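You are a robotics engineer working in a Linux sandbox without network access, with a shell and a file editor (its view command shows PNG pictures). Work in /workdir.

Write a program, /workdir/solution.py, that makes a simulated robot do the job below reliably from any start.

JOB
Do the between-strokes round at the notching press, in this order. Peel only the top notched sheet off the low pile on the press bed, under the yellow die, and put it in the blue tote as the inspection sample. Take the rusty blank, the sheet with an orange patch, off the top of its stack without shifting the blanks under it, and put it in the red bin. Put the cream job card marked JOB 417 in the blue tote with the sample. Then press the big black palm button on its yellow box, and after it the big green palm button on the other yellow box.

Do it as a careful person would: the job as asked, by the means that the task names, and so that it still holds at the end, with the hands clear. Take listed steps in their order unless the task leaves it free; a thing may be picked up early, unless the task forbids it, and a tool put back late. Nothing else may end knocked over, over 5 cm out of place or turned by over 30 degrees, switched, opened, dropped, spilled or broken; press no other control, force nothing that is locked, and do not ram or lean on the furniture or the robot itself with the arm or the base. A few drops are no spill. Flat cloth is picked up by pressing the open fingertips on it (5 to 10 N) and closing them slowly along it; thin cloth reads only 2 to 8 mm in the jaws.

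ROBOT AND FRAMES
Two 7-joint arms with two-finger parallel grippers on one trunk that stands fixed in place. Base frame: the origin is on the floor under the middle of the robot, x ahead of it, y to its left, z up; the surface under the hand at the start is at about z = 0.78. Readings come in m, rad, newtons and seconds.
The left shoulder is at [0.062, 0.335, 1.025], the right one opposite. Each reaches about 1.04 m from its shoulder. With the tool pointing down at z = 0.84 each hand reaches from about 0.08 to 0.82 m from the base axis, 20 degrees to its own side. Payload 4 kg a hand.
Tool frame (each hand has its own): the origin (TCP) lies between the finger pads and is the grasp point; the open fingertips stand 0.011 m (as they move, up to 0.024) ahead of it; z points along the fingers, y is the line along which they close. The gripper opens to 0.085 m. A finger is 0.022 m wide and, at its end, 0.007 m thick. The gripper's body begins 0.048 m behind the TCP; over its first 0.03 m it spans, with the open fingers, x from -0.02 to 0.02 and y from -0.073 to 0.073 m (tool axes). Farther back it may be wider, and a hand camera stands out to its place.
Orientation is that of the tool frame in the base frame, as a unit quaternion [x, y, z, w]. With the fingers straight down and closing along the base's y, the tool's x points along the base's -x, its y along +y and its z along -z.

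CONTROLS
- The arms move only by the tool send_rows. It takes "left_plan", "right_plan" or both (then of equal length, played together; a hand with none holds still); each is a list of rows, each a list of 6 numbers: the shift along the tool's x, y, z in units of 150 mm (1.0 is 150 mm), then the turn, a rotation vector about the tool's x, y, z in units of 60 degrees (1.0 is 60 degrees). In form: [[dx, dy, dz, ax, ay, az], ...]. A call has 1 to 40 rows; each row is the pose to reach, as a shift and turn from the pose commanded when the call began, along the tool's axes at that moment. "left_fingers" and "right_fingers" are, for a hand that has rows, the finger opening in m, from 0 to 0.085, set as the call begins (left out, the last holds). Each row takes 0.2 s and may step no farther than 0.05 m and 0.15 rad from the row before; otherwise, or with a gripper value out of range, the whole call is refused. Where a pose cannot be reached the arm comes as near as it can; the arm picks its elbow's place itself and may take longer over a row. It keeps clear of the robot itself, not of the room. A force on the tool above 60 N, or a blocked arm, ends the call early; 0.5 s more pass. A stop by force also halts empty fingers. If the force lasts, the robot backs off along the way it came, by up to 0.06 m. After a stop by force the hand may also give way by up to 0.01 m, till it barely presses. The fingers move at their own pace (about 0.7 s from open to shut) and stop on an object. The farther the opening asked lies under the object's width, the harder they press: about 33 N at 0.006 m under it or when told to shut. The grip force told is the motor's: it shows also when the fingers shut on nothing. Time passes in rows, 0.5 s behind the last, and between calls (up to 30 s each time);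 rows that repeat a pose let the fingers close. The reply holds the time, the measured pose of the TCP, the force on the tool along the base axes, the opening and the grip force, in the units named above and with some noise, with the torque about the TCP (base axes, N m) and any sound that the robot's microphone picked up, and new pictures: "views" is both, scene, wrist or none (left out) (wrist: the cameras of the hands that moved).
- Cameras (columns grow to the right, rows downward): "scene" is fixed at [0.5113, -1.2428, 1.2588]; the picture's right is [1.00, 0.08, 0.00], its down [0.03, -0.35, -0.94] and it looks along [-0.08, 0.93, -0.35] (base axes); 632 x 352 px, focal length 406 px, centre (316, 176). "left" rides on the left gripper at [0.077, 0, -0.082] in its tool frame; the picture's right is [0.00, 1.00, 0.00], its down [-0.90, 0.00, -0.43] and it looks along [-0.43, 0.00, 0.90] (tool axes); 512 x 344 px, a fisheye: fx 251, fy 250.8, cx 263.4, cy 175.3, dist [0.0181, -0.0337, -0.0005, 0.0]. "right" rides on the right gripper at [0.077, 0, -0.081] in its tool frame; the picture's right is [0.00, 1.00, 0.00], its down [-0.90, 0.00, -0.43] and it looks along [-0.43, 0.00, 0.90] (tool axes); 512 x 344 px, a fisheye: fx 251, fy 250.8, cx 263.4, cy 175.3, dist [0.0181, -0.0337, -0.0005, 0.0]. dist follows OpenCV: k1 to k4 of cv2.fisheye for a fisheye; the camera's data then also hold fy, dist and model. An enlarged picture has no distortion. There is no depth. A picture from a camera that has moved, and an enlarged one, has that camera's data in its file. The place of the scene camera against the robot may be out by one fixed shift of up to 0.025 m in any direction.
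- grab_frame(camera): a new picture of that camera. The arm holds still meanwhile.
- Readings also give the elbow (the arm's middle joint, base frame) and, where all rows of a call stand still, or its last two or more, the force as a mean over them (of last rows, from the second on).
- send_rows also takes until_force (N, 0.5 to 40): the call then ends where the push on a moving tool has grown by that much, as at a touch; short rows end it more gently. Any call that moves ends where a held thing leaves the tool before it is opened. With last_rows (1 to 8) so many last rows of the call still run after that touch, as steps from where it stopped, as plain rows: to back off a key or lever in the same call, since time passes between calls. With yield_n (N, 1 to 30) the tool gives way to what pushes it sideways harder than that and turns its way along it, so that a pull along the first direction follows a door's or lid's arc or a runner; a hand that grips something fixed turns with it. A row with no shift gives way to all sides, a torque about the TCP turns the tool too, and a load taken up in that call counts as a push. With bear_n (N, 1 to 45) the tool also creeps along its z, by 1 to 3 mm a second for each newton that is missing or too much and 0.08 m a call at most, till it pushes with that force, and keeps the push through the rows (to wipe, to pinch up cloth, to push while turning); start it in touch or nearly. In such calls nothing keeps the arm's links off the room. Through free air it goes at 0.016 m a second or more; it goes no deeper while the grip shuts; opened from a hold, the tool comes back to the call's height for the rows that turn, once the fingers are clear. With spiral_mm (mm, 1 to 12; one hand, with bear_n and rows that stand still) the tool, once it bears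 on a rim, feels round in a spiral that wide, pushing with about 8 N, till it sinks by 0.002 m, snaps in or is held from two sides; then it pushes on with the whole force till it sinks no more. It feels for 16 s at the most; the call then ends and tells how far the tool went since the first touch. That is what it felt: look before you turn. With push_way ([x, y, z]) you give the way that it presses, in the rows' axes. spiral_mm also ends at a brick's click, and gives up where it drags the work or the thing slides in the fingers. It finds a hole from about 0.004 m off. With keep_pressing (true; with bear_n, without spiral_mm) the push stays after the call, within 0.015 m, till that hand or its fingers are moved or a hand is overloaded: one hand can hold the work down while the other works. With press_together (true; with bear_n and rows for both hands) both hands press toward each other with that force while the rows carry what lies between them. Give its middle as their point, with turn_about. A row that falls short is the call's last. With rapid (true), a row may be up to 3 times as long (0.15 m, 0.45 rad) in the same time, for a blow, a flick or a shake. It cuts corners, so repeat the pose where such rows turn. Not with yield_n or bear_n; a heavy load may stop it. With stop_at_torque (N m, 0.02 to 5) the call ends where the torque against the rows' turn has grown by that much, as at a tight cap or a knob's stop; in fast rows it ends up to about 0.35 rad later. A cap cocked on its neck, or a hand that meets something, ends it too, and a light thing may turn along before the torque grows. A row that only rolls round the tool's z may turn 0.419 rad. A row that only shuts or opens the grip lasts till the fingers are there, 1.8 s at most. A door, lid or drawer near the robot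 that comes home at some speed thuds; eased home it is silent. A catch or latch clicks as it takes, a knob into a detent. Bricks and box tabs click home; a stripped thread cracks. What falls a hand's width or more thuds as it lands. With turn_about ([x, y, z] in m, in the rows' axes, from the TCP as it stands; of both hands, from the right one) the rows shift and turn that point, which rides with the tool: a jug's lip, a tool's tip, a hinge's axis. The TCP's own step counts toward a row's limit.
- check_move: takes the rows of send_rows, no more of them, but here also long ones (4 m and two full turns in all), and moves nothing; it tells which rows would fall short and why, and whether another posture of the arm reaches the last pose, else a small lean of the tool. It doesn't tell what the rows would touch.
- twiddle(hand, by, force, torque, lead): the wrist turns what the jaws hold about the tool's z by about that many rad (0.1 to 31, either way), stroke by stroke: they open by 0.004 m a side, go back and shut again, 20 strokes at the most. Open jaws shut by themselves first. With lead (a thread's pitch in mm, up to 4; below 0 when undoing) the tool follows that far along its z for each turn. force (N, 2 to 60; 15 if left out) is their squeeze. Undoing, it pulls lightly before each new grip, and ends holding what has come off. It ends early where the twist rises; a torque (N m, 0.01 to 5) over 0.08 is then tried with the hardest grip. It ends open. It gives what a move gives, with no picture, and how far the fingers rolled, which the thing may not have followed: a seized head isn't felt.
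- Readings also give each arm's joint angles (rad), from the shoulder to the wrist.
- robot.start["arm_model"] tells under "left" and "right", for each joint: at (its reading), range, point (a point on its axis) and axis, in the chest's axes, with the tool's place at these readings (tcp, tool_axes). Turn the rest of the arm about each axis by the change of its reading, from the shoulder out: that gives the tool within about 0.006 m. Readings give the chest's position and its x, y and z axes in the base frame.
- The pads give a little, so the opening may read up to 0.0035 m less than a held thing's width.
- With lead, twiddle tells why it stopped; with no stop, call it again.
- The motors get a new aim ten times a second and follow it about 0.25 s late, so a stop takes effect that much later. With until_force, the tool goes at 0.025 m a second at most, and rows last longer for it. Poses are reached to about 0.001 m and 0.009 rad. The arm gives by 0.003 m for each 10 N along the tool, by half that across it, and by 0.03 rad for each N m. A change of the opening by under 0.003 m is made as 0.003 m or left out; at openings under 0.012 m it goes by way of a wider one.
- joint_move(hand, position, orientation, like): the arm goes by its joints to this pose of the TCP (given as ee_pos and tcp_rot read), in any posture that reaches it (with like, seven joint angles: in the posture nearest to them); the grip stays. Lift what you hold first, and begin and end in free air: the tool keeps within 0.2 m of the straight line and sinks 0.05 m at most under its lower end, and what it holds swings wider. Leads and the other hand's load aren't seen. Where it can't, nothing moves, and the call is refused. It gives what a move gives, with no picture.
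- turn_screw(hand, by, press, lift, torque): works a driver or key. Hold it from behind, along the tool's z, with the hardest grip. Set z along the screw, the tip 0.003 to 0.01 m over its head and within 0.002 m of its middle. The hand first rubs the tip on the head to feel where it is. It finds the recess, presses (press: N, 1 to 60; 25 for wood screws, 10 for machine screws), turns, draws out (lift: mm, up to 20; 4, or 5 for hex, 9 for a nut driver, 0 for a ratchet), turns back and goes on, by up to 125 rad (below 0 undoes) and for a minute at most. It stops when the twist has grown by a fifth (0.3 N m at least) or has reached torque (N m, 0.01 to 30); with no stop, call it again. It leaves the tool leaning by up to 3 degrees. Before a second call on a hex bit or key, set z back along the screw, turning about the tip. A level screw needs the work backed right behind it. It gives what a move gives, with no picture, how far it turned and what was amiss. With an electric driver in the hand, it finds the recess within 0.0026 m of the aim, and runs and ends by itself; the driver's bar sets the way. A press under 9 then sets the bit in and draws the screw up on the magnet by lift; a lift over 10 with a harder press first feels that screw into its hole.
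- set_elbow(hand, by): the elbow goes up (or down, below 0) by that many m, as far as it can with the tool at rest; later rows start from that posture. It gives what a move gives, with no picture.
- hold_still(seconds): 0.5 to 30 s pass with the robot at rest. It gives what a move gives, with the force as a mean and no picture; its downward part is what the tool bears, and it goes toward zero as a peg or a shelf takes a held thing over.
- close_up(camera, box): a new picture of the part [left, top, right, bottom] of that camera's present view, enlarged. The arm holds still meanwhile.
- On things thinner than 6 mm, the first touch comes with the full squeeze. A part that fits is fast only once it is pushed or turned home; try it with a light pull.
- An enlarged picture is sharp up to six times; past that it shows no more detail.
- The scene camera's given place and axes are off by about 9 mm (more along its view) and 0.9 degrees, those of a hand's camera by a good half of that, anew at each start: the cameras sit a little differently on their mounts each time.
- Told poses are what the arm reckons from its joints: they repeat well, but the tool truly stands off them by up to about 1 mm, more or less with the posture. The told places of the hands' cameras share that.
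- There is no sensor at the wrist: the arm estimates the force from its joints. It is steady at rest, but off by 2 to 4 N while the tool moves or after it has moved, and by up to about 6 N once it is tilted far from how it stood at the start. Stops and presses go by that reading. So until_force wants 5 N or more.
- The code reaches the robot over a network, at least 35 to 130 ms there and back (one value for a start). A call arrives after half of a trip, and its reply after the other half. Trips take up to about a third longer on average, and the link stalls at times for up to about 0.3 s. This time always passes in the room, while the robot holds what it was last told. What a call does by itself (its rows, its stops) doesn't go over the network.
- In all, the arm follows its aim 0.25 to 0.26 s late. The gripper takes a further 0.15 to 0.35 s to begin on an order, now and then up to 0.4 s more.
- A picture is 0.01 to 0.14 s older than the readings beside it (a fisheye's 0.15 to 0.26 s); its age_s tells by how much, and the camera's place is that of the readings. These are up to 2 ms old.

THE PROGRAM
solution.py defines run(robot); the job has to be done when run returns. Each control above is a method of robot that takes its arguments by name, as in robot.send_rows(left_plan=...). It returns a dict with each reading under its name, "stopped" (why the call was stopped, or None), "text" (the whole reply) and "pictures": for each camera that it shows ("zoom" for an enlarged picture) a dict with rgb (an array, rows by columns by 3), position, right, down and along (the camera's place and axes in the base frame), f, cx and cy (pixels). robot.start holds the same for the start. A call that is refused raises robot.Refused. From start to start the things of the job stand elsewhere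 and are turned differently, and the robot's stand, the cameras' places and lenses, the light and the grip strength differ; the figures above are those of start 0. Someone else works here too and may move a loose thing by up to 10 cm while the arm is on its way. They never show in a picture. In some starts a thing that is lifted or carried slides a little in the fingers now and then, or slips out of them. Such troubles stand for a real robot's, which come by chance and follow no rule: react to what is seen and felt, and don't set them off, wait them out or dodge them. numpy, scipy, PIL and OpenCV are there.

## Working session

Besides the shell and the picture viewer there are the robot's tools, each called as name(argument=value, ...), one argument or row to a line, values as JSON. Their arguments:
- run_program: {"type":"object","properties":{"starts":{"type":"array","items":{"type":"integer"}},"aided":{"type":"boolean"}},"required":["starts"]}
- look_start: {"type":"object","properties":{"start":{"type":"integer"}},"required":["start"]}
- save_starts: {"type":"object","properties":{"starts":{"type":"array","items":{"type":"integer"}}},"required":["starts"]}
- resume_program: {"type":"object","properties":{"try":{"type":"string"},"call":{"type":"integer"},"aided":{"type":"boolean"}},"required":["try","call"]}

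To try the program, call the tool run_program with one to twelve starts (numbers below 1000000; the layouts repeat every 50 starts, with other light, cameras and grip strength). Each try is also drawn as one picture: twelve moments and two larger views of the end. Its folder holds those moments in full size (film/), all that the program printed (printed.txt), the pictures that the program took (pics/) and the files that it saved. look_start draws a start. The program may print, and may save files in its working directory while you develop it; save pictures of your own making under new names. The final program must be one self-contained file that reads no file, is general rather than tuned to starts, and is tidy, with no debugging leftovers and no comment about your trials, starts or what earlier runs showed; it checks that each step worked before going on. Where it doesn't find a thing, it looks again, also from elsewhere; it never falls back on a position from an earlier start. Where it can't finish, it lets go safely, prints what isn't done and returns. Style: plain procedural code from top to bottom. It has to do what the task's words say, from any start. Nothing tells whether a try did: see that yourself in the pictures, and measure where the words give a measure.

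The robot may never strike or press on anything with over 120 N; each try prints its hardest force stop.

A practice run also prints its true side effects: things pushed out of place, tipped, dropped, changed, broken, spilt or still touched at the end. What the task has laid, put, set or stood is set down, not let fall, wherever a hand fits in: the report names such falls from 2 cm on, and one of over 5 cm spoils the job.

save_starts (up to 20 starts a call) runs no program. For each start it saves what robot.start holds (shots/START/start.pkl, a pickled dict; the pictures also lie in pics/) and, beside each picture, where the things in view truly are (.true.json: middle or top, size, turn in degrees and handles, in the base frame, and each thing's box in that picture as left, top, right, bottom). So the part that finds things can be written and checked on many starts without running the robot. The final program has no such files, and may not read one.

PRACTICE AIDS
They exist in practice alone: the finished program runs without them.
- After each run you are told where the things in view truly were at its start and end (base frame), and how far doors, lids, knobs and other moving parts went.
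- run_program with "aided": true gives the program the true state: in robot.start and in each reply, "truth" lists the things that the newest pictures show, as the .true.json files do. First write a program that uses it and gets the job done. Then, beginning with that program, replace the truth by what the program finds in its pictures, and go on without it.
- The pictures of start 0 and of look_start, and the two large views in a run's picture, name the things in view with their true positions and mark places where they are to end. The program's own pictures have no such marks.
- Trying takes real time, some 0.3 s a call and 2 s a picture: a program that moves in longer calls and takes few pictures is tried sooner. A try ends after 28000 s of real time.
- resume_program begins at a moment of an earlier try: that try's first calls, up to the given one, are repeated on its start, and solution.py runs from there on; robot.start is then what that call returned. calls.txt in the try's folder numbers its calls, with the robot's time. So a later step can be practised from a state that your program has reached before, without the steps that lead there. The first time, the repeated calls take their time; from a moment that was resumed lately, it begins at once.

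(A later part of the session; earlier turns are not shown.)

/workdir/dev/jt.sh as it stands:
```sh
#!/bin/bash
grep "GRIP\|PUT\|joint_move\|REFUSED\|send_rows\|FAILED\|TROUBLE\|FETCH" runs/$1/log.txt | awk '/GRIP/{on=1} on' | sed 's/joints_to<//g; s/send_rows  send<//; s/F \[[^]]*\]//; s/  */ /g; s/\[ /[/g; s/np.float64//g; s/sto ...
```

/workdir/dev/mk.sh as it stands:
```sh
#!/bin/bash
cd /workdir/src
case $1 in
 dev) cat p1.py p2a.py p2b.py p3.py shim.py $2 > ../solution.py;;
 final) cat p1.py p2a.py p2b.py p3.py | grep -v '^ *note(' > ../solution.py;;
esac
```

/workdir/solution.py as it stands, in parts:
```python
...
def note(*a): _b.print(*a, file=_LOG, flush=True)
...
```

run_program(
  starts=[357,332,356,313,325,378,333,386],
  aided=true,
)

```text
start 357: the program ran to its end; ended at 402 s after 183 calls; force stops 0; side effects: none; picture: runs/094_start357/film.png
truly, at the start (base frame, m): notched sheet middle [0.819, -0.103, 0.787], turned -77.0 degrees; dispatch tote middle [0.328, -0.309, 0.84], turned 105.0 degrees; rusty blank middle [0.702, 0.334, 0.88], turned -90.0 degrees; reject bin middle [0.373, 0.321, 0.842], turned 170.0 degrees; job card middle [0.3, 0.019, 0.811], turned -90.0 degrees; black palm button middle [0.535, 0.08, 0.849], slid to -0.0 (shut 0.0, open 0.006); green palm button middle [0.535, -0.3, 0.849], slid to -0.0 (shut 0.0, open 0.006); sanding block middle [0.3, 0.019, 0.795], turned -90.0 degrees; counter reset button middle [0.515, 0.255, 0.852], slid to -0.0 (shut 0.0, open 0.005); mode selector middle [0.53, 0.35, 0.854], turned to 0.0 degrees (shut 0.0, open 60.0)
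truly, at the end (base frame, m): notched sheet middle [0.308, -0.314, 0.784], turned 105.0 degrees; dispatch tote middle [0.328, -0.309, 0.84], turned 105.0 degrees; rusty blank middle [0.369, 0.319, 0.784], turned -99.0 degrees; reject bin middle [0.373, 0.321, 0.843], turned 170.0 degrees; job card middle [0.285, -0.32, 0.786], turned -75.0 degrees; black palm button middle [0.535, 0.08, 0.849], slid to -0.0 (shut 0.0, open 0.006); green palm button middle [0.535, -0.3, 0.849], slid to -0.0 (shut 0.0, open 0.006); big spanner middle [0.255, 0.774, 0.785], turned -88.0 degrees; marker pen middle [0.35, 0.75, 0.789], turned -82.0 degrees; shank nut middle [0.939, -0.149, 1.039], turned to 0.0 degrees (shut 0.0, open 360.0); emergency stop knob middle [0.535, 0.53, 0.869], slid to 0.0 (shut 0.0, open 0.008)
truly, parts that move: black palm button slides from 0 (shut) to 6 (open) mm: -0 at the start, -0 to 6 on the way, -0 at the end; green palm button slides from 0 (shut) to 6 (open) mm: -0 at the start, -0 to 6 on the way, -0 at the end; counter reset button slides from 0 (shut) to 5 (open) mm: -0 at the start, -0 to -0 on the way, -0 at the end; mode selector turns from 0 (shut) to 60 (open) degrees: 0 at the start, 0 to 0 on the way, 0 at the end; stop button slides from 0 (shut) to 5 (open) mm: -0 at the start, -0 to -0 on the way, -0 at the end; emergency stop knob slides from 0 (shut) to 8 (open) mm: 0 at the start, 0 to 0 on the way, 0 at the end; start button slides from 0 (shut) to 5 (open) mm: -0 at the start, -0 to -0 on the way, -0 at the end; mains isolator turns from 0 (shut) to 90 (open) degrees: 90 at the start, 90 to 90 on the way, 90 at the end
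The round is done.

start 332: the program ran to its end; ended at 423 s after 197 calls; force stops 0; side effects: none; picture: runs/094_start332/film.png
truly, at the start (base frame, m): notched sheet middle [0.819, -0.103, 0.787], turned -77.0 degrees; dispatch tote middle [0.347, -0.556, 0.84], turned 128.0 degrees; rusty blank middle [0.702, 0.334, 0.88], turned -90.0 degrees; reject bin middle [0.368, 0.18, 0.843], turned 9.0 degrees; job card middle [0.3, -0.226, 0.811], turned -90.0 degrees; black palm button middle [0.535, 0.08, 0.849], slid to -0.0 (shut 0.0, open 0.006); green palm button middle [0.535, -0.3, 0.849], slid to -0.0 (shut 0.0, open 0.006); counter reset button middle [0.515, 0.255, 0.852], slid to -0.0 (shut 0.0, open 0.005); mode selector middle [0.53, 0.35, 0.854], turned to 0.0 degrees (shut 0.0, open 60.0); sanding block middle [0.3, -0.226, 0.795], turned -90.0 degrees; steel blank middle [0.702, 0.334, 0.879], turned -91.0 degrees; steel blank middle [0.702, 0.334, 0.878], turned -91.0 degrees; steel blank middle [0.701, 0.335, 0.875], turned -92.0 degrees; steel blank middle [0.702, 0.336, 0.876], turned -91.0 degrees
truly, at the end (base frame, m): notched sheet middle [0.334, -0.566, 0.784], turned 127.0 degrees; dispatch tote middle [0.347, -0.556, 0.84], turned 128.0 degrees; rusty blank middle [0.366, 0.174, 0.784], turned -79.0 degrees; reject bin middle [0.368, 0.18, 0.843], turned 9.0 degrees; job card middle [0.334, -0.57, 0.786], turned -141.0 degrees; black palm button middle [0.535, 0.08, 0.849], slid to -0.0 (shut 0.0, open 0.006); green palm button middle [0.535, -0.3, 0.849], slid to -0.0 (shut 0.0, open 0.006); big spanner middle [0.255, 0.774, 0.785], turned -88.0 degrees; marker pen middle [0.35, 0.75, 0.789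], turned -82.0 degrees; sanding block middle [0.302, -0.219, 0.795], turned -91.0 degrees; emergency stop knob middle [0.535, 0.53, 0.869], slid to 0.0 (shut 0.0, open 0.008); shank nut middle [0.939, -0.149, 1.039], turned to 0.0 degrees (shut 0.0, open 360.0)
truly, parts that move: black palm button slides from 0 (shut) to 6 (open) mm: -0 at the start, -0 to 6 on the way, -0 at the end; green palm button slides from 0 (shut) to 6 (open) mm: -0 at the start, -0 to 6 on the way, -0 at the end; counter reset button slides from 0 (shut) to 5 (open) mm: -0 at the start, -0 to -0 on the way, -0 at the end; mode selector turns from 0 (shut) to 60 (open) degrees: 0 at the start, 0 to 0 on the way, 0 at the end; stop button slides from 0 (shut) to 5 (open) mm: -0 at the start, -0 to -0 on the way, -0 at the end; start button slides from 0 (shut) to 5 (open) mm: -0 at the start, -0 to -0 on the way, -0 at the end; emergency stop knob slides from 0 (shut) to 8 (open) mm: 0 at the start, 0 to 0 on the way, 0 at the end; mains isolator turns from 0 (shut) to 90 (open) degrees: 90 at the start, 90 to 90 on the way, 90 at the end
The round is done.

start 356: the program ran to its end; ended at 432 s after 193 calls; force stops 0; side effects: none; picture: runs/094_start356/film.png
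truly, at the start (base frame, m): notched sheet middle [0.869, -0.003, 0.787], turned -77.0 degrees; dispatch tote middle [0.382, -0.451, 0.84], turned 90.0 degrees; rusty blank middle [0.752, 0.434, 0.88], turned -90.0 degrees; reject bin middle [0.436, 0.318, 0.843], turned -179.0 degrees; job card middle [0.35, -0.068, 0.811], turned -90.0 degrees; black palm button middle [0.585, 0.18, 0.849], slid to -0.0 (shut 0.0, open 0.006); green palm button middle [0.585, -0.2, 0.849], slid to -0.0 (shut 0.0, open 0.006); sanding block middle [0.35, -0.068, 0.795], turned -90.0 degrees
truly, at the end (base frame, m): notched sheet middle [0.399, -0.451, 0.784], turned -90.0 degrees; dispatch tote middle [0.382, -0.451, 0.84], turned 90.0 degrees; rusty blank middle [0.439, 0.317, 0.784], turned -89.0 degrees; reject bin middle [0.436, 0.318, 0.843], turned -179.0 degrees; job card middle [0.383, -0.391, 0.786], turned -91.0 degrees; black palm button middle [0.585, 0.18, 0.849], slid to -0.0 (shut 0.0, open 0.006); green palm button middle [0.585, -0.2, 0.849], slid to -0.0 (shut 0.0, open 0.006); sanding block middle [0.352, -0.07, 0.795], turned -89.0 degrees; big spanner middle [0.305, 0.874, 0.785], turned -88.0 degrees
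truly, parts that move: black palm button slides from 0 (shut) to 6 (open) mm: -0 at the start, -0 to 6 on the way, -0 at the end; green palm button slides from 0 (shut) to 6 (open) mm: -0 at the start, -0 to 6 on the way, -0 at the end; counter reset button slides from 0 (shut) to 5 (open) mm: -0 at the start, -0 to -0 on the way, -0 at the end; mode selector turns from 0 (shut) to 60 (open) degrees: 0 at the start, 0 to 0 on the way, 0 at the end; stop button slides from 0 (shut) to 5 (open) mm: -0 at the start, -0 to -0 on the way, -0 at the end; start button slides from 0 (shut) to 5 (open) mm: -0 at the start, -0 to -0 on the way, -0 at the end; emergency stop knob slides from 0 (shut) to 8 (open) mm: 0 at the start, 0 to 0 on the way, 0 at the end; mains isolator turns from 0 (shut) to 90 (open) degrees: 90 at the start, 90 to 90 on the way, 90 at the end
The round is done.

start 313: the program ran to its end; ended at 477 s after 224 calls; force stops 0; side effects: none; picture: runs/094_start313/film.png
truly, at the start (base frame, m): notched sheet middle [0.869, -0.153, 0.787], turned -77.0 degrees; dispatch tote middle [0.419, -0.61, 0.84], turned 151.0 degrees; rusty blank middle [0.752, 0.284, 0.88], turned -90.0 degrees; reject bin middle [0.404, 0.153, 0.843], turned -151.0 degrees; job card middle [0.35, -0.222, 0.811], turned -90.0 degrees; black palm button middle [0.585, 0.03, 0.849], slid to -0.0 (shut 0.0, open 0.006); green palm button middle [0.585, -0.35, 0.849], slid to -0.0 (shut 0.0, open 0.006); counter reset button middle [0.565, 0.205, 0.852], slid to -0.0 (shut 0.0, open 0.005); sanding block middle [0.35, -0.222, 0.795], turned -90.0 degrees; mode selector middle [0.58, 0.3, 0.854], turned to 0.0 degrees (shut 0.0, open 60.0)
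truly, at the end (base frame, m): notched sheet middle [0.414, -0.628, 0.784], turned 150.0 degrees; dispatch tote middle [0.419, -0.61, 0.84], turned 151.0 degrees; rusty blank middle [0.401, 0.157, 0.784], turned -61.0 degrees; reject bin middle [0.404, 0.153, 0.843], turned -151.0 degrees; job card middle [0.478, -0.639, 0.786], turned 151.0 degrees; black palm button middle [0.585, 0.03, 0.849], slid to -0.0 (shut 0.0, open 0.006); green palm button middle [0.585, -0.35, 0.849], slid to -0.0 (shut 0.0, open 0.006); big spanner middle [0.305, 0.724, 0.785], turned -88.0 degrees; sanding block middle [0.35, -0.226, 0.795], turned -90.0 degrees; marker pen middle [0.4, 0.7, 0.789], turned -82.0 degrees
truly, parts that move: black palm button slides from 0 (shut) to 6 (open) mm: -0 at the start, -0 to 6 on the way, -0 at the end; green palm button slides from 0 (shut) to 6 (open) mm: -0 at the start, -0 to 6 on the way, -0 at the end; counter reset button slides from 0 (shut) to 5 (open) mm: -0 at the start, -0 to -0 on the way, -0 at the end; mode selector turns from 0 (shut) to 60 (open) degrees: 0 at the start, 0 to 0 on the way, 0 at the end; stop button slides from 0 (shut) to 5 (open) mm: -0 at the start, -0 to -0 on the way, -0 at the end; start button slides from 0 (shut) to 5 (open) mm: -0 at the start, -0 to -0 on the way, -0 at the end; emergency stop knob slides from 0 (shut) to 8 (open) mm: 0 at the start, 0 to 0 on the way, 0 at the end; mains isolator turns from 0 (shut) to 90 (open) degrees: 90 at the start, 90 to 90 on the way, 90 at the end
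The round is done.

start 325: the program ran to its end; ended at 420 s after 198 calls; force stops 0; side effects: none; picture: runs/094_start325/film.png
truly, at the start (base frame, m): notched sheet middle [0.819, -0.153, 0.787], turned -77.0 degrees; dispatch tote middle [0.34, -0.318, 0.84], turned 167.0 degrees; rusty blank middle [0.702, 0.284, 0.88], turned -90.0 degrees; reject bin middle [0.377, 0.136, 0.843], turned 24.0 degrees; job card middle [0.343, -0.09, 0.811], turned -90.0 degrees; black palm button middle [0.535, 0.03, 0.849], slid to -0.0 (shut 0.0, open 0.006); green palm button middle [0.535, -0.35, 0.849], slid to -0.0 (shut 0.0, open 0.006); counter reset button middle [0.515, 0.205, 0.852], slid to -0.0 (shut 0.0, open 0.005); mode selector middle [0.53, 0.3, 0.854], turned to 0.0 degrees (shut 0.0, open 60.0); sanding block middle [0.343, -0.09, 0.795], turned -90.0 degrees; stop button middle [0.52, 0.365, 0.852], slid to -0.0 (shut 0.0, open 0.005); steel blank middle [0.702, 0.284, 0.879], turned -91.0 degrees; steel blank middle [0.702, 0.284, 0.879], turned -91.0 degrees; steel blank middle [0.702, 0.284, 0.878], turned -91.0 degrees; steel blank middle [0.703, 0.284, 0.877], turned -91.0 degrees; steel blank middle [0.701, 0.285, 0.875], turned -92.0 degrees
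truly, at the end (base frame, m): notched sheet middle [0.344, -0.302, 0.784], turned -12.0 degrees; dispatch tote middle [0.34, -0.318, 0.84], turned 167.0 degrees; rusty blank middle [0.379, 0.136, 0.784], turned -65.0 degrees; reject bin middle [0.377, 0.136, 0.843], turned 24.0 degrees; job card middle [0.35, -0.274, 0.786], turned 167.0 degrees; black palm button middle [0.535, 0.03, 0.849], slid to -0.0 (shut 0.0, open 0.006); green palm button middle [0.535, -0.35, 0.849], slid to -0.0 (shut 0.0, open 0.006); big spanner middle [0.255, 0.724, 0.785], turned -88.0 degrees; marker pen middle [0.35, 0.7, 0.789], turned -82.0 degrees; shank nut middle [0.939, -0.199, 1.039], turned to 0.0 degrees (shut 0.0, open 360.0)
truly, parts that move: black palm button slides from 0 (shut) to 6 (open) mm: -0 at the start, -0 to 6 on the way, -0 at the end; green palm button slides from 0 (shut) to 6 (open) mm: -0 at the start, -0 to 6 on the way, -0 at the end; counter reset button slides from 0 (shut) to 5 (open) mm: -0 at the start, -0 to -0 on the way, -0 at the end; mode selector turns from 0 (shut) to 60 (open) degrees: 0 at the start, 0 to 0 on the way, 0 at the end; stop button slides from 0 (shut) to 5 (open) mm: -0 at the start, -0 to -0 on the way, -0 at the end; start button slides from 0 (shut) to 5 (open) mm: -0 at the start, -0 to -0 on the way, -0 at the end; emergency stop knob slides from 0 (shut) to 8 (open) mm: 0 at the start, 0 to 0 on the way, 0 at the end; mains isolator turns from 0 (shut) to 90 (open) degrees: 90 at the start, 90 to 90 on the way, 90 at the end
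The round is done.

start 378: the program ran to its end; ended at 398 s after 186 calls; force stops 0; side effects: none; picture: runs/094_start378/film.png
truly, at the start (base frame, m): notched sheet middle [0.869, -0.203, 0.787], turned -77.0 degrees; dispatch tote middle [0.402, -0.673, 0.84], turned 63.0 degrees; rusty blank middle [0.752, 0.234, 0.88], turned -90.0 degrees; reject bin middle [0.355, -0.013, 0.843], turned 174.0 degrees; job card middle [0.35, -0.319, 0.811], turned -90.0 degrees; black palm button middle [0.585, -0.02, 0.849], slid to -0.0 (shut 0.0, open 0.006); green palm button middle [0.585, -0.4, 0.849], slid to -0.0 (shut 0.0, open 0.006); sanding block middle [0.35, -0.319, 0.795], turned -90.0 degrees
truly, at the end (base frame, m): notched sheet middle [0.419, -0.68, 0.784], turned -117.0 degrees; dispatch tote middle [0.402, -0.673, 0.84], turned 63.0 degrees; rusty blank middle [0.358, -0.013, 0.784], turned -96.0 degrees; reject bin middle [0.355, -0.013, 0.843], turned 174.0 degrees; job card middle [0.443, -0.629, 0.786], turned -117.0 degrees; black palm button middle [0.585, -0.02, 0.849], slid to -0.0 (shut 0.0, open 0.006); green palm button middle [0.585, -0.4, 0.849], slid to -0.0 (shut 0.0, open 0.006); big spanner middle [0.305, 0.674, 0.785], turned -88.0 degrees; sanding block middle [0.349, -0.324, 0.795], turned -90.0 degrees; marker pen middle [0.4, 0.65, 0.789], turned -82.0 degrees
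truly, parts that move: black palm button slides from 0 (shut) to 6 (open) mm: -0 at the start, -0 to 6 on the way, -0 at the end; green palm button slides from 0 (shut) to 6 (open) mm: -0 at the start, -0 to 6 on the way, -0 at the end; counter reset button slides from 0 (shut) to 5 (open) mm: -0 at the start, -0 to -0 on the way, -0 at the end; mode selector turns from 0 (shut) to 60 (open) degrees: 0 at the start, 0 to 0 on the way, 0 at the end; stop button slides from 0 (shut) to 5 (open) mm: -0 at the start, -0 to -0 on the way, -0 at the end; start button slides from 0 (shut) to 5 (open) mm: -0 at the start, -0 to -0 on the way, -0 at the end; emergency stop knob slides from 0 (shut) to 8 (open) mm: 0 at the start, 0 to 0 on the way, 0 at the end; shank nut turns from 0 (shut) to 360 (open) degrees: 0 at the start, 0 to 0 on the way, 0 at the end
The round is done.

start 333: the program ran to its end; ended at 437 s after 197 calls; force stops 0; side effects: none; picture: runs/094_start333/film.png
truly, at the start (base frame, m): notched sheet middle [0.819, -0.103, 0.787], turned -77.0 degrees; dispatch tote middle [0.34, -0.269, 0.84], turned -90.0 degrees; rusty blank middle [0.702, 0.334, 0.88], turned -90.0 degrees; reject bin middle [0.316, 0.37, 0.842], turned 59.0 degrees; job card middle [0.3, 0.061, 0.811], turned -90.0 degrees; black palm button middle [0.535, 0.08, 0.849], slid to -0.0 (shut 0.0, open 0.006); green palm button middle [0.535, -0.3, 0.849], slid to -0.0 (shut 0.0, open 0.006); counter reset button middle [0.515, 0.255, 0.852], slid to -0.0 (shut 0.0, open 0.005); sanding block middle [0.3, 0.061, 0.795], turned -90.0 degrees; mode selector middle [0.53, 0.35, 0.854], turned to 0.0 degrees (shut 0.0, open 60.0)
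truly, at the end (base frame, m): notched sheet middle [0.324, -0.27, 0.784], turned 91.0 degrees; dispatch tote middle [0.34, -0.269, 0.84], turned -90.0 degrees; rusty blank middle [0.315, 0.366, 0.784], turned -31.0 degrees; reject bin middle [0.316, 0.37, 0.843], turned 59.0 degrees; job card middle [0.295, -0.269, 0.786], turned 90.0 degrees; black palm button middle [0.535, 0.08, 0.849], slid to -0.0 (shut 0.0, open 0.006); green palm button middle [0.535, -0.3, 0.849], slid to -0.0 (shut 0.0, open 0.006); big spanner middle [0.255, 0.774, 0.785], turned -88.0 degrees; marker pen middle [0.35, 0.75, 0.789], turned -82.0 degrees; shank nut middle [0.939, -0.149, 1.039], turned to 0.0 degrees (shut 0.0, open 360.0); emergency stop knob middle [0.535, 0.53, 0.869], slid to 0.0 (shut 0.0, open 0.008)
truly, parts that move: black palm button slides from 0 (shut) to 6 (open) mm: -0 at the start, -0 to 6 on the way, -0 at the end; green palm button slides from 0 (shut) to 6 (open) mm: -0 at the start, -0 to 6 on the way, -0 at the end; counter reset button slides from 0 (shut) to 5 (open) mm: -0 at the start, -0 to -0 on the way, -0 at the end; mode selector turns from 0 (shut) to 60 (open) degrees: 0 at the start, 0 to 0 on the way, 0 at the end; stop button slides from 0 (shut) to 5 (open) mm: -0 at the start, -0 to -0 on the way, -0 at the end; start button slides from 0 (shut) to 5 (open) mm: -0 at the start, -0 to -0 on the way, -0 at the end; emergency stop knob slides from 0 (shut) to 8 (open) mm: 0 at the start, 0 to 0 on the way, 0 at the end; mains isolator turns from 0 (shut) to 90 (open) degrees: 90 at the start, 90 to 90 on the way, 90 at the end
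The round is done.

start 386: the program ran to its end; ended at 446 s after 209 calls; force stops 0; side effects: none; picture: runs/094_start386/film.png
truly, at the start (base frame, m): notched sheet middle [0.819, -0.153, 0.787], turned -77.0 degrees; dispatch tote middle [0.334, -0.418, 0.84], turned 96.0 degrees; rusty blank middle [0.702, 0.284, 0.88], turned -90.0 degrees; reject bin middle [0.346, 0.3, 0.842], turned -1.0 degrees; job card middle [0.3, -0.039, 0.811], turned -90.0 degrees; black palm button middle [0.535, 0.03, 0.849], slid to -0.0 (shut 0.0, open 0.006); green palm button middle [0.535, -0.35, 0.849], slid to -0.0 (shut 0.0, open 0.006); counter reset button middle [0.515, 0.205, 0.852], slid to -0.0 (shut 0.0, open 0.005); sanding block middle [0.3, -0.039, 0.795], turned -90.0 degrees; mode selector middle [0.53, 0.3, 0.854], turned to 0.0 degrees (shut 0.0, open 60.0)
truly, at the end (base frame, m): notched sheet middle [0.317, -0.419, 0.784], turned 98.0 degrees; dispatch tote middle [0.334, -0.418, 0.84], turned 96.0 degrees; rusty blank middle [0.342, 0.301, 0.784], turned -91.0 degrees; reject bin middle [0.346, 0.3, 0.843], turned -1.0 degrees; job card middle [0.29, -0.426, 0.786], turned -84.0 degrees; black palm button middle [0.535, 0.03, 0.849], slid to -0.0 (shut 0.0, open 0.006); green palm button middle [0.535, -0.35, 0.849], slid to -0.0 (shut 0.0, open 0.006); big spanner middle [0.255, 0.724, 0.785], turned -88.0 degrees; marker pen middle [0.35, 0.7, 0.789], turned -82.0 degrees; shank nut middle [0.939, -0.199, 1.039], turned to 0.0 degrees (shut 0.0, open 360.0)
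truly, parts that move: black palm button slides from 0 (shut) to 6 (open) mm: -0 at the start, -0 to 6 on the way, -0 at the end; green palm button slides from 0 (shut) to 6 (open) mm: -0 at the start, -0 to 6 on the way, -0 at the end; counter reset button slides from 0 (shut) to 5 (open) mm: -0 at the start, -0 to -0 on the way, -0 at the end; mode selector turns from 0 (shut) to 60 (open) degrees: 0 at the start, 0 to 0 on the way, 0 at the end; stop button slides from 0 (shut) to 5 (open) mm: -0 at the start, -0 to -0 on the way, -0 at the end; start button slides from 0 (shut) to 5 (open) mm: -0 at the start, -0 to -0 on the way, -0 at the end; emergency stop knob slides from 0 (shut) to 8 (open) mm: 0 at the start, 0 to 0 on the way, 0 at the end; mains isolator turns from 0 (shut) to 90 (open) degrees: 90 at the start, 90 to 90 on the way, 90 at the end
The round is done.
```

```bash
cd /workdir; for d in runs/094_*; do echo == $d; dev/jt.sh ${d#runs/} | grep "glide\|REFUSED\|TROUBLE\|hover\|search\|FAILED\|FETCH" | cut -c1-130; done
```

```text
== runs/094_start313
101 231.2 r joint_move glide<rise [0.7888 -0.1729 1.0187] w 0.0008 31.2 [0.03 0.61 -0.27 1.49 0.48 0.2 1.22] 
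102 233.4 r joint_move glide<rise [0.6196 -0.1729 1.074 ] w 0.0008 31.4 [0.08 0.28 -0.25 1.63 0.12 0.65 1.46] 
103 235.7 r joint_move glide<rise [0.4494 -0.1731 1.1296] w 0.0008 31.5 [0.28 0.02 -0.1 1.62 0. 1.18 1.46] 
104 240.3 r joint_move travel<hover [0.4125 -0.6295 1.1703] w 0.0008 31.6 [-0.5 0.35 0.16 1.05 0.12 1.72 0.17] 
144 316.1 l joint_move glide<rise [0.6913 0.2455 1.1059] w 0.0008 31.2 [0.05 0.28 -0.21 1.75 0.91 0.31 0.57] 
145 320.1 l joint_move glide<rise [0.4496 0.2454 1.1297] w 0.0008 31.2 [0.12 -0.02 -0.09 1.66 0. 1.2 1.39] 
146 323.7 l joint_move travel<hover [0.4273 0.1283 1.1695] w 0.0008 31.3 [0.56 0.2 -0.07 1.26 0.18 1.62 0.44] 
184 407.0 r joint_move travel<hover [0.4736 -0.6391 1.17 ] w 0.0024 32.6 [-0.33 0.39 0.58 1.03 -0.27 1.6 -1.25] 
== runs/094_start325
 72 170.7 r joint_move glide<rise [0.7343 -0.1734 1.018 ] w 0.0007 26.7 [0.3 0.49 0.12 1.7 -0.58 0.11 -1.01] 
 73 173.0 r joint_move glide<rise [0.592 -0.1731 1.074 ] w 0.0007 26.3 [0.43 0.2 0.18 1.71 -0.07 0.64 -1.55] 
 74 175.3 r joint_move glide<rise [0.4494 -0.1728 1.1302] w 0.0007 25.5 [0.38 0.02 0.01 1.62 -0.01 1.18 -1.69] 
 75 180.6 r joint_move travel<hover [0.3475 -0.2965 1.17 ] w 0.0007 26.5 [-0.14 -0.09 -0.06 1.56 -0.18 1.64 -0.16] 
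123 266.9 l joint_move glide<rise [0.6381 0.2454 1.1064] w 0.0007 26.1 [0.04 0.16 -0.22 1.9 0.94 0.28 0.51] 
124 271.0 l joint_move glide<rise [0.4496 0.2454 1.1298] w 0.0007 26.6 [0.06 -0.02 -0.14 1.65 -0. 1.2 1.39] 
125 274.6 l joint_move travel<hover [0.4 0.1046 1.17 ] w 0.0007 26.6 [0.67 0.17 -0.04 1.29 0.17 1.61 0.45] 
162 360.7 r joint_move travel<hover [0.348 -0.29 1.1699] w 0.0023 27.8 [-0.07 -0.08 -0.03 1.56 -0.17 1.64 -0.18] 
== runs/094_start332
 79 185.5 r joint_move glide<rise [0.7355 -0.1208 1.0168] w 0.0007 36.1 [0.08 0.56 -0.39 1.62 1.18 0.29 0.43] 
 80 188.8 r joint_move glide<rise [0.5918 -0.1209 1.0744] w 0.0007 36.1 [0.07 0.27 -0.43 1.65 0.31 0.66 1.18] 
 81 191.0 r joint_move glide<rise [0.4498 -0.1212 1.1298] w 0.0007 36.2 [0.44 0.06 -0.04 1.59 0. 1.15 1.34] 
 82 196.6 r joint_move travel<hover [0.3298 -0.5704 1.1704] w 0.0007 36.1 [-0.44 0.14 0.18 1.32 0.14 1.72 -0.26] 
115 260.6 l joint_move glide<rise [0.6356 0.2986 1.1057] w 0.0007 36.4 [0.3 0.12 0.24 1.94 0.16 0.17 -1.79] 
116 264.4 l joint_move glide<rise [0.4495 0.2979 1.1303] w 0.0007 36.4 [0.3 -0.04 0.21 1.68 0.01 1.2 -1.66] 
117 267.4 l joint_move travel<hover [0.3838 0.1408 1.1698] w 0.0007 36.5 [0.56 0.06 -0.07 1.42 0.13 1.55 -2.39] 
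162 365.9 r joint_move travel<hover [0.3304 -0.5681 1.1702] w 0.0023 38.2 [-0.48 0.14 0.12 1.32 0.15 1.73 -0.29] 
== runs/094_start333
 78 182.3 r joint_move glide<rise [0.7376 -0.1224 1.0175] w 0.0008 22.8 [0.06 0.57 -0.43 1.61 1.19 0.32 0.44] 
 79 185.6 r joint_move glide<rise [0.5935 -0.1216 1.0741] w 0.0008 22.6 [0.07 0.28 -0.42 1.65 0.3 0.66 1.19] 
 80 187.8 r joint_move glide<rise [0.4496 -0.1221 1.1304] w 0.0008 22.4 [0.42 0.06 -0.07 1.58 0. 1.16 1.34] 
 81 197.6 r joint_move travel<hover [0.3199 -0.2692 1.1704] w 0.0008 22.8 [0.24 0.02 0.05 1.46 -0.04 1.84 -1.77] 
122 278.8 l joint_move glide<rise [0.6394 0.2969 1.1063] w 0.0008 22.7 [0.27 0.13 0.2 1.92 0.21 0.18 1.29] 
123 282.5 l joint_move glide<rise [0.4493 0.2961 1.1304] w 0.0008 22.3 [0.23 -0.04 0.14 1.67 0.01 1.2 1.48] 
124 286.3 l joint_move travel<hover [0.3513 0.3535 1.1698] w 0.0008 22.4 [0.05 -0.12 -0.02 1.58 0.15 1.59 0.48] 
161 374.2 r joint_move travel<hover [0.3119 -0.2686 1.1701] w 0.0023 24.0 [0.15 -0. -0.04 1.48 -0.03 1.84 -1.77] 
== runs/094_start356
 70 173.2 r joint_move glide<rise [0.786 -0.0206 1.019 ] w 0.0008 33.3 [0.36 0.72 -0.22 1.28 0.87 0.43 0.66] 
 71 175.5 r joint_move glide<rise [0.6179 -0.0207 1.0747] w 0.0008 33.4 [0.41 0.4 -0.22 1.46 0.33 0.71 1.06] 
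 72 177.6 r joint_move glide<rise [0.4496 -0.0201 1.1298] w 0.0008 33.6 [0.66 0.17 -0.02 1.47 0.01 1.13 1.19] 
 73 180.6 r joint_move travel<hover [0.4027 -0.4487 1.1703] w 0.0008 33.5 [-0.01 -0.01 0.38 1.49 -0.06 1.5 1.94] 
114 262.2 l joint_move glide<rise [0.6889 0.3989 1.1064] w 0.0008 33.4 [0.03 0.26 0.27 1.77 -0.85 0.31 -0.65] 
115 266.1 l joint_move glide<rise [0.4494 0.3991 1.1303] w 0.0008 33.5 [-0.06 -0.03 0.12 1.67 0. 1.2 -1.42] 
116 267.9 l joint_move travel<hover [0.4438 0.2816 1.1701] w 0.0008 33.0 [0.11 0.05 -0.04 1.43 0.03 1.49 -1.74] 
119 275.1 l joint_move look_from<search [0.387 0.3185 1.1703] w 0.0008 34.1 [0.05 -0.09 0.01 1.57 0.01 1.5 -0.04] 
122 282.4 l joint_move travel<hover [0.4442 0.2807 1.1695] w 0.0008 33.6 [0.11 0.05 -0.04 1.42 0.04 1.5 -1.74] 
157 370.2 r joint_move travel<hover [0.3827 -0.3908 1.17 ] w 0.0024 35.2 [-0.18 0.07 0.19 1.41 -0.18 1.73 0.34] 
== runs/094_start357
 71 172.0 r joint_move glide<rise [0.7324 -0.1238 1.0181] w 0.0009 26.6 [0.06 0.55 -0.4 1.64 1.26 0.29 0.36] 
 72 175.5 r joint_move glide<rise [0.5914 -0.1242 1.0739] w 0.0009 26.8 [0.07 0.27 -0.42 1.66 0.3 0.65 1.19] 
 73 177.8 r joint_move glide<rise [0.4504 -0.1238 1.1296] w 0.0009 26.5 [0.41 0.06 -0.07 1.58 0. 1.16 1.35] 
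 74 186.6 r joint_move travel<hover [0.3075 -0.3142 1.1696] w 0.0009 26.9 [0.16 -0.03 0.07 1.51 0.03 1.83 -1.4 ] 
107 252.3 l joint_move glide<rise [0.6345 0.2963 1.1088] w 0.0009 26.0 [0.36 0.12 0.3 1.95 0.19 0.15 -1.83] 
108 256.0 l joint_move glide<rise [0.4501 0.2971 1.1299] w 0.0009 26.8 [0.04 -0.04 -0.04 1.67 -0. 1.2 -1.64] 
109 257.7 l joint_move travel<hover [0.3702 0.2816 1.1703] w 0.0009 26.5 [0.07 -0.12 -0.06 1.59 -0.01 1.5 -1.54] 
146 340.0 r joint_move travel<hover [0.2982 -0.3168 1.1706] w 0.0024 28.3 [0.23 -0.05 0.13 1.53 0.04 1.84 1.73] 
== runs/094_start378
 70 168.7 r joint_move glide<rise [0.7845 -0.2231 1.0172] w 0.0008 19.6 [0.08 0.57 -0.02 1.54 -0.55 0.2 -0.93] 
 71 170.8 r joint_move glide<rise [0.6174 -0.2236 1.0744] w 0.0008 19.6 [0.26 0.23 0.13 1.67 -0.14 0.66 -1.39] 
 72 173.1 r joint_move glide<rise [0.45 -0.2231 1.1297] w 0.0008 19.9 [0.35 -0.01 0.09 1.65 -0. 1.19 -1.59] 
 73 176.2 r joint_move travel<hover [0.4219 -0.6856 1.1694] w 0.0008 19.5 [-0.55 0.37 0.45 1.04 -0.24 1.61 -1.1 ] 
114 255.9 l joint_move glide<rise [0.6878 0.1953 1.1065] w 0.0008 20.0 [0.3 0.29 -0.05 1.72 0.88 0.37 0.52] 
115 259.7 l joint_move glide<rise [0.4505 0.1957 1.1304] w 0.0008 19.7 [0.24 0.01 -0.09 1.63 0. 1.19 1.28] 
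116 262.5 l joint_move travel<hover [0.3587 -0.0515 1.1699] w 0.0008 19.8 [0.83 0.35 -0.27 1.06 0.23 1.64 0.63] 
153 343.8 r joint_move travel<hover [0.4408 -0.6311 1.1699] w 0.0023 21.4 [-0.78 0.2 0.08 1.31 -0.3 1.37 0.37] 
== runs/094_start386
 90 194.7 r joint_move glide<rise [0.7342 -0.1739 1.0191] w 0.0009 29.4 [0.33 0.48 0.14 1.7 -0.55 0.11 -1.06] 
 91 197.2 r joint_move glide<rise [0.5919 -0.1743 1.0744] w 0.0009 29.4 [0.44 0.2 0.17 1.72 -0.04 0.62 -1.58] 
 92 199.5 r joint_move glide<rise [0.4495 -0.1736 1.1302] w 0.0009 29.7 [0.5 0.02 0.12 1.62 -0. 1.18 -1.7 ] 
 93 210.9 r joint_move travel<hover [0.3133 -0.4207 1.1703] w 0.0009 29.4 [-0.13 0.01 0.14 1.47 0.07 1.83 1.96] 
134 292.5 l joint_move glide<rise [0.6393 0.2489 1.1066] w 0.0009 29.4 [0.01 0.16 -0.24 1.9 0.87 0.27 0.61] 
135 296.6 l joint_move glide<rise [0.4498 0.2487 1.1303] w 0.0009 29.2 [0.02 -0.02 -0.18 1.65 -0. 1.2 1.42] 
136 298.4 l joint_move travel<hover [0.3517 0.2633 1.1705] w 0.0009 29.0 [0.22 -0.16 -0.04 1.62 0.04 1.51 1.33] 
173 384.8 r joint_move travel<hover [0.3047 -0.4217 1.17 ] w 0.0025 30.7 [0.09 -0.02 0.36 1.5 0.08 1.82 1.98] 
```

```bash
cd /workdir; cp -r src backup/src_094; dev/mk.sh final; cp solution.py backup/final_094.py; awk 'length>120' solution.py; grep -c "_sys\|note(\|truth\|open(" solution.py; python3 -m pyflakes solution.py 2>/dev/null; python3 -c "import ast;ast.parse(open('solution.py').read())"; diff backup/final_086.py solution.py
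```

```text
0
241c241
<     now = np.array(state["reply"][hand + "_joint angles"])
---
>     now = posture(hand)
267a268,271
> def posture(hand):
>     return np.array(state["reply"][hand + "_joint angles"])
> 
> 
345c349
<         joints_to(hand, (joints + state["reply"][hand + "_joint angles"]) / 2, halvings - 1)
---
>         joints_to(hand, (joints + posture(hand)) / 2, halvings - 1)
364c368
<     now = np.array(state["reply"][hand + "_joint angles"])
---
>     now = posture(hand)
395a400,407
> def glide(hand, stops, goal):
>     """Go through the stops by the joints, easing into the goal, which is a posture for the last stop."""
>     poses, joints = between(tool(hand), stops, 0.25, 1), posture(hand)
>     for remaining, pose in zip(range(len(poses), 0, -1), poses):
>         joints = inverse(hand, joints[None] + (goal - joints) / remaining, pose, 15)[0][0]
>         joints_to(hand, joints)
> 
> 
398c410
<     now = tool(hand)
---
>     now, (roll, bend) = tool(hand), posture(hand)[4:6]
402c414,420
<         move(hand, [raised(now, 0.02), clear, high, overhead(hand, high)])
---
>         stops = [raised(now, 0.02), clear, high, overhead(hand, high)]
>         # Rows that straighten the wrist may turn it over, and turning it back would swing a load far out.
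>         straightens = abs(bend) < 0.8 and bend * np.cos(roll) < 0.1
>         goals = postures(hand, stops[-1:]) if straightens and holding(hand) else []
>         move(hand, stops[:2] if goals else stops)
>         if goals:
>             glide(hand, stops[2:], goals[0][1])
1267a1286,1291
> def shows(view, box):
>     """Whether the view shows the box well, or enough of it to bear out where it was last seen."""
>     return bool(locate([view], [box])) or any(quality > 0.2 and lies_near(box["name"], place, 0.007, 2)
>                                               for quality, *place in blocks_in(view, box))
> 
> 
1277c1301
<         if name not in locate([look(hand)], [box]):
---
>         if not shows(look(hand), box):
1328c1352
<     for _ in range(5):
---
>     for _ in range(8):
```

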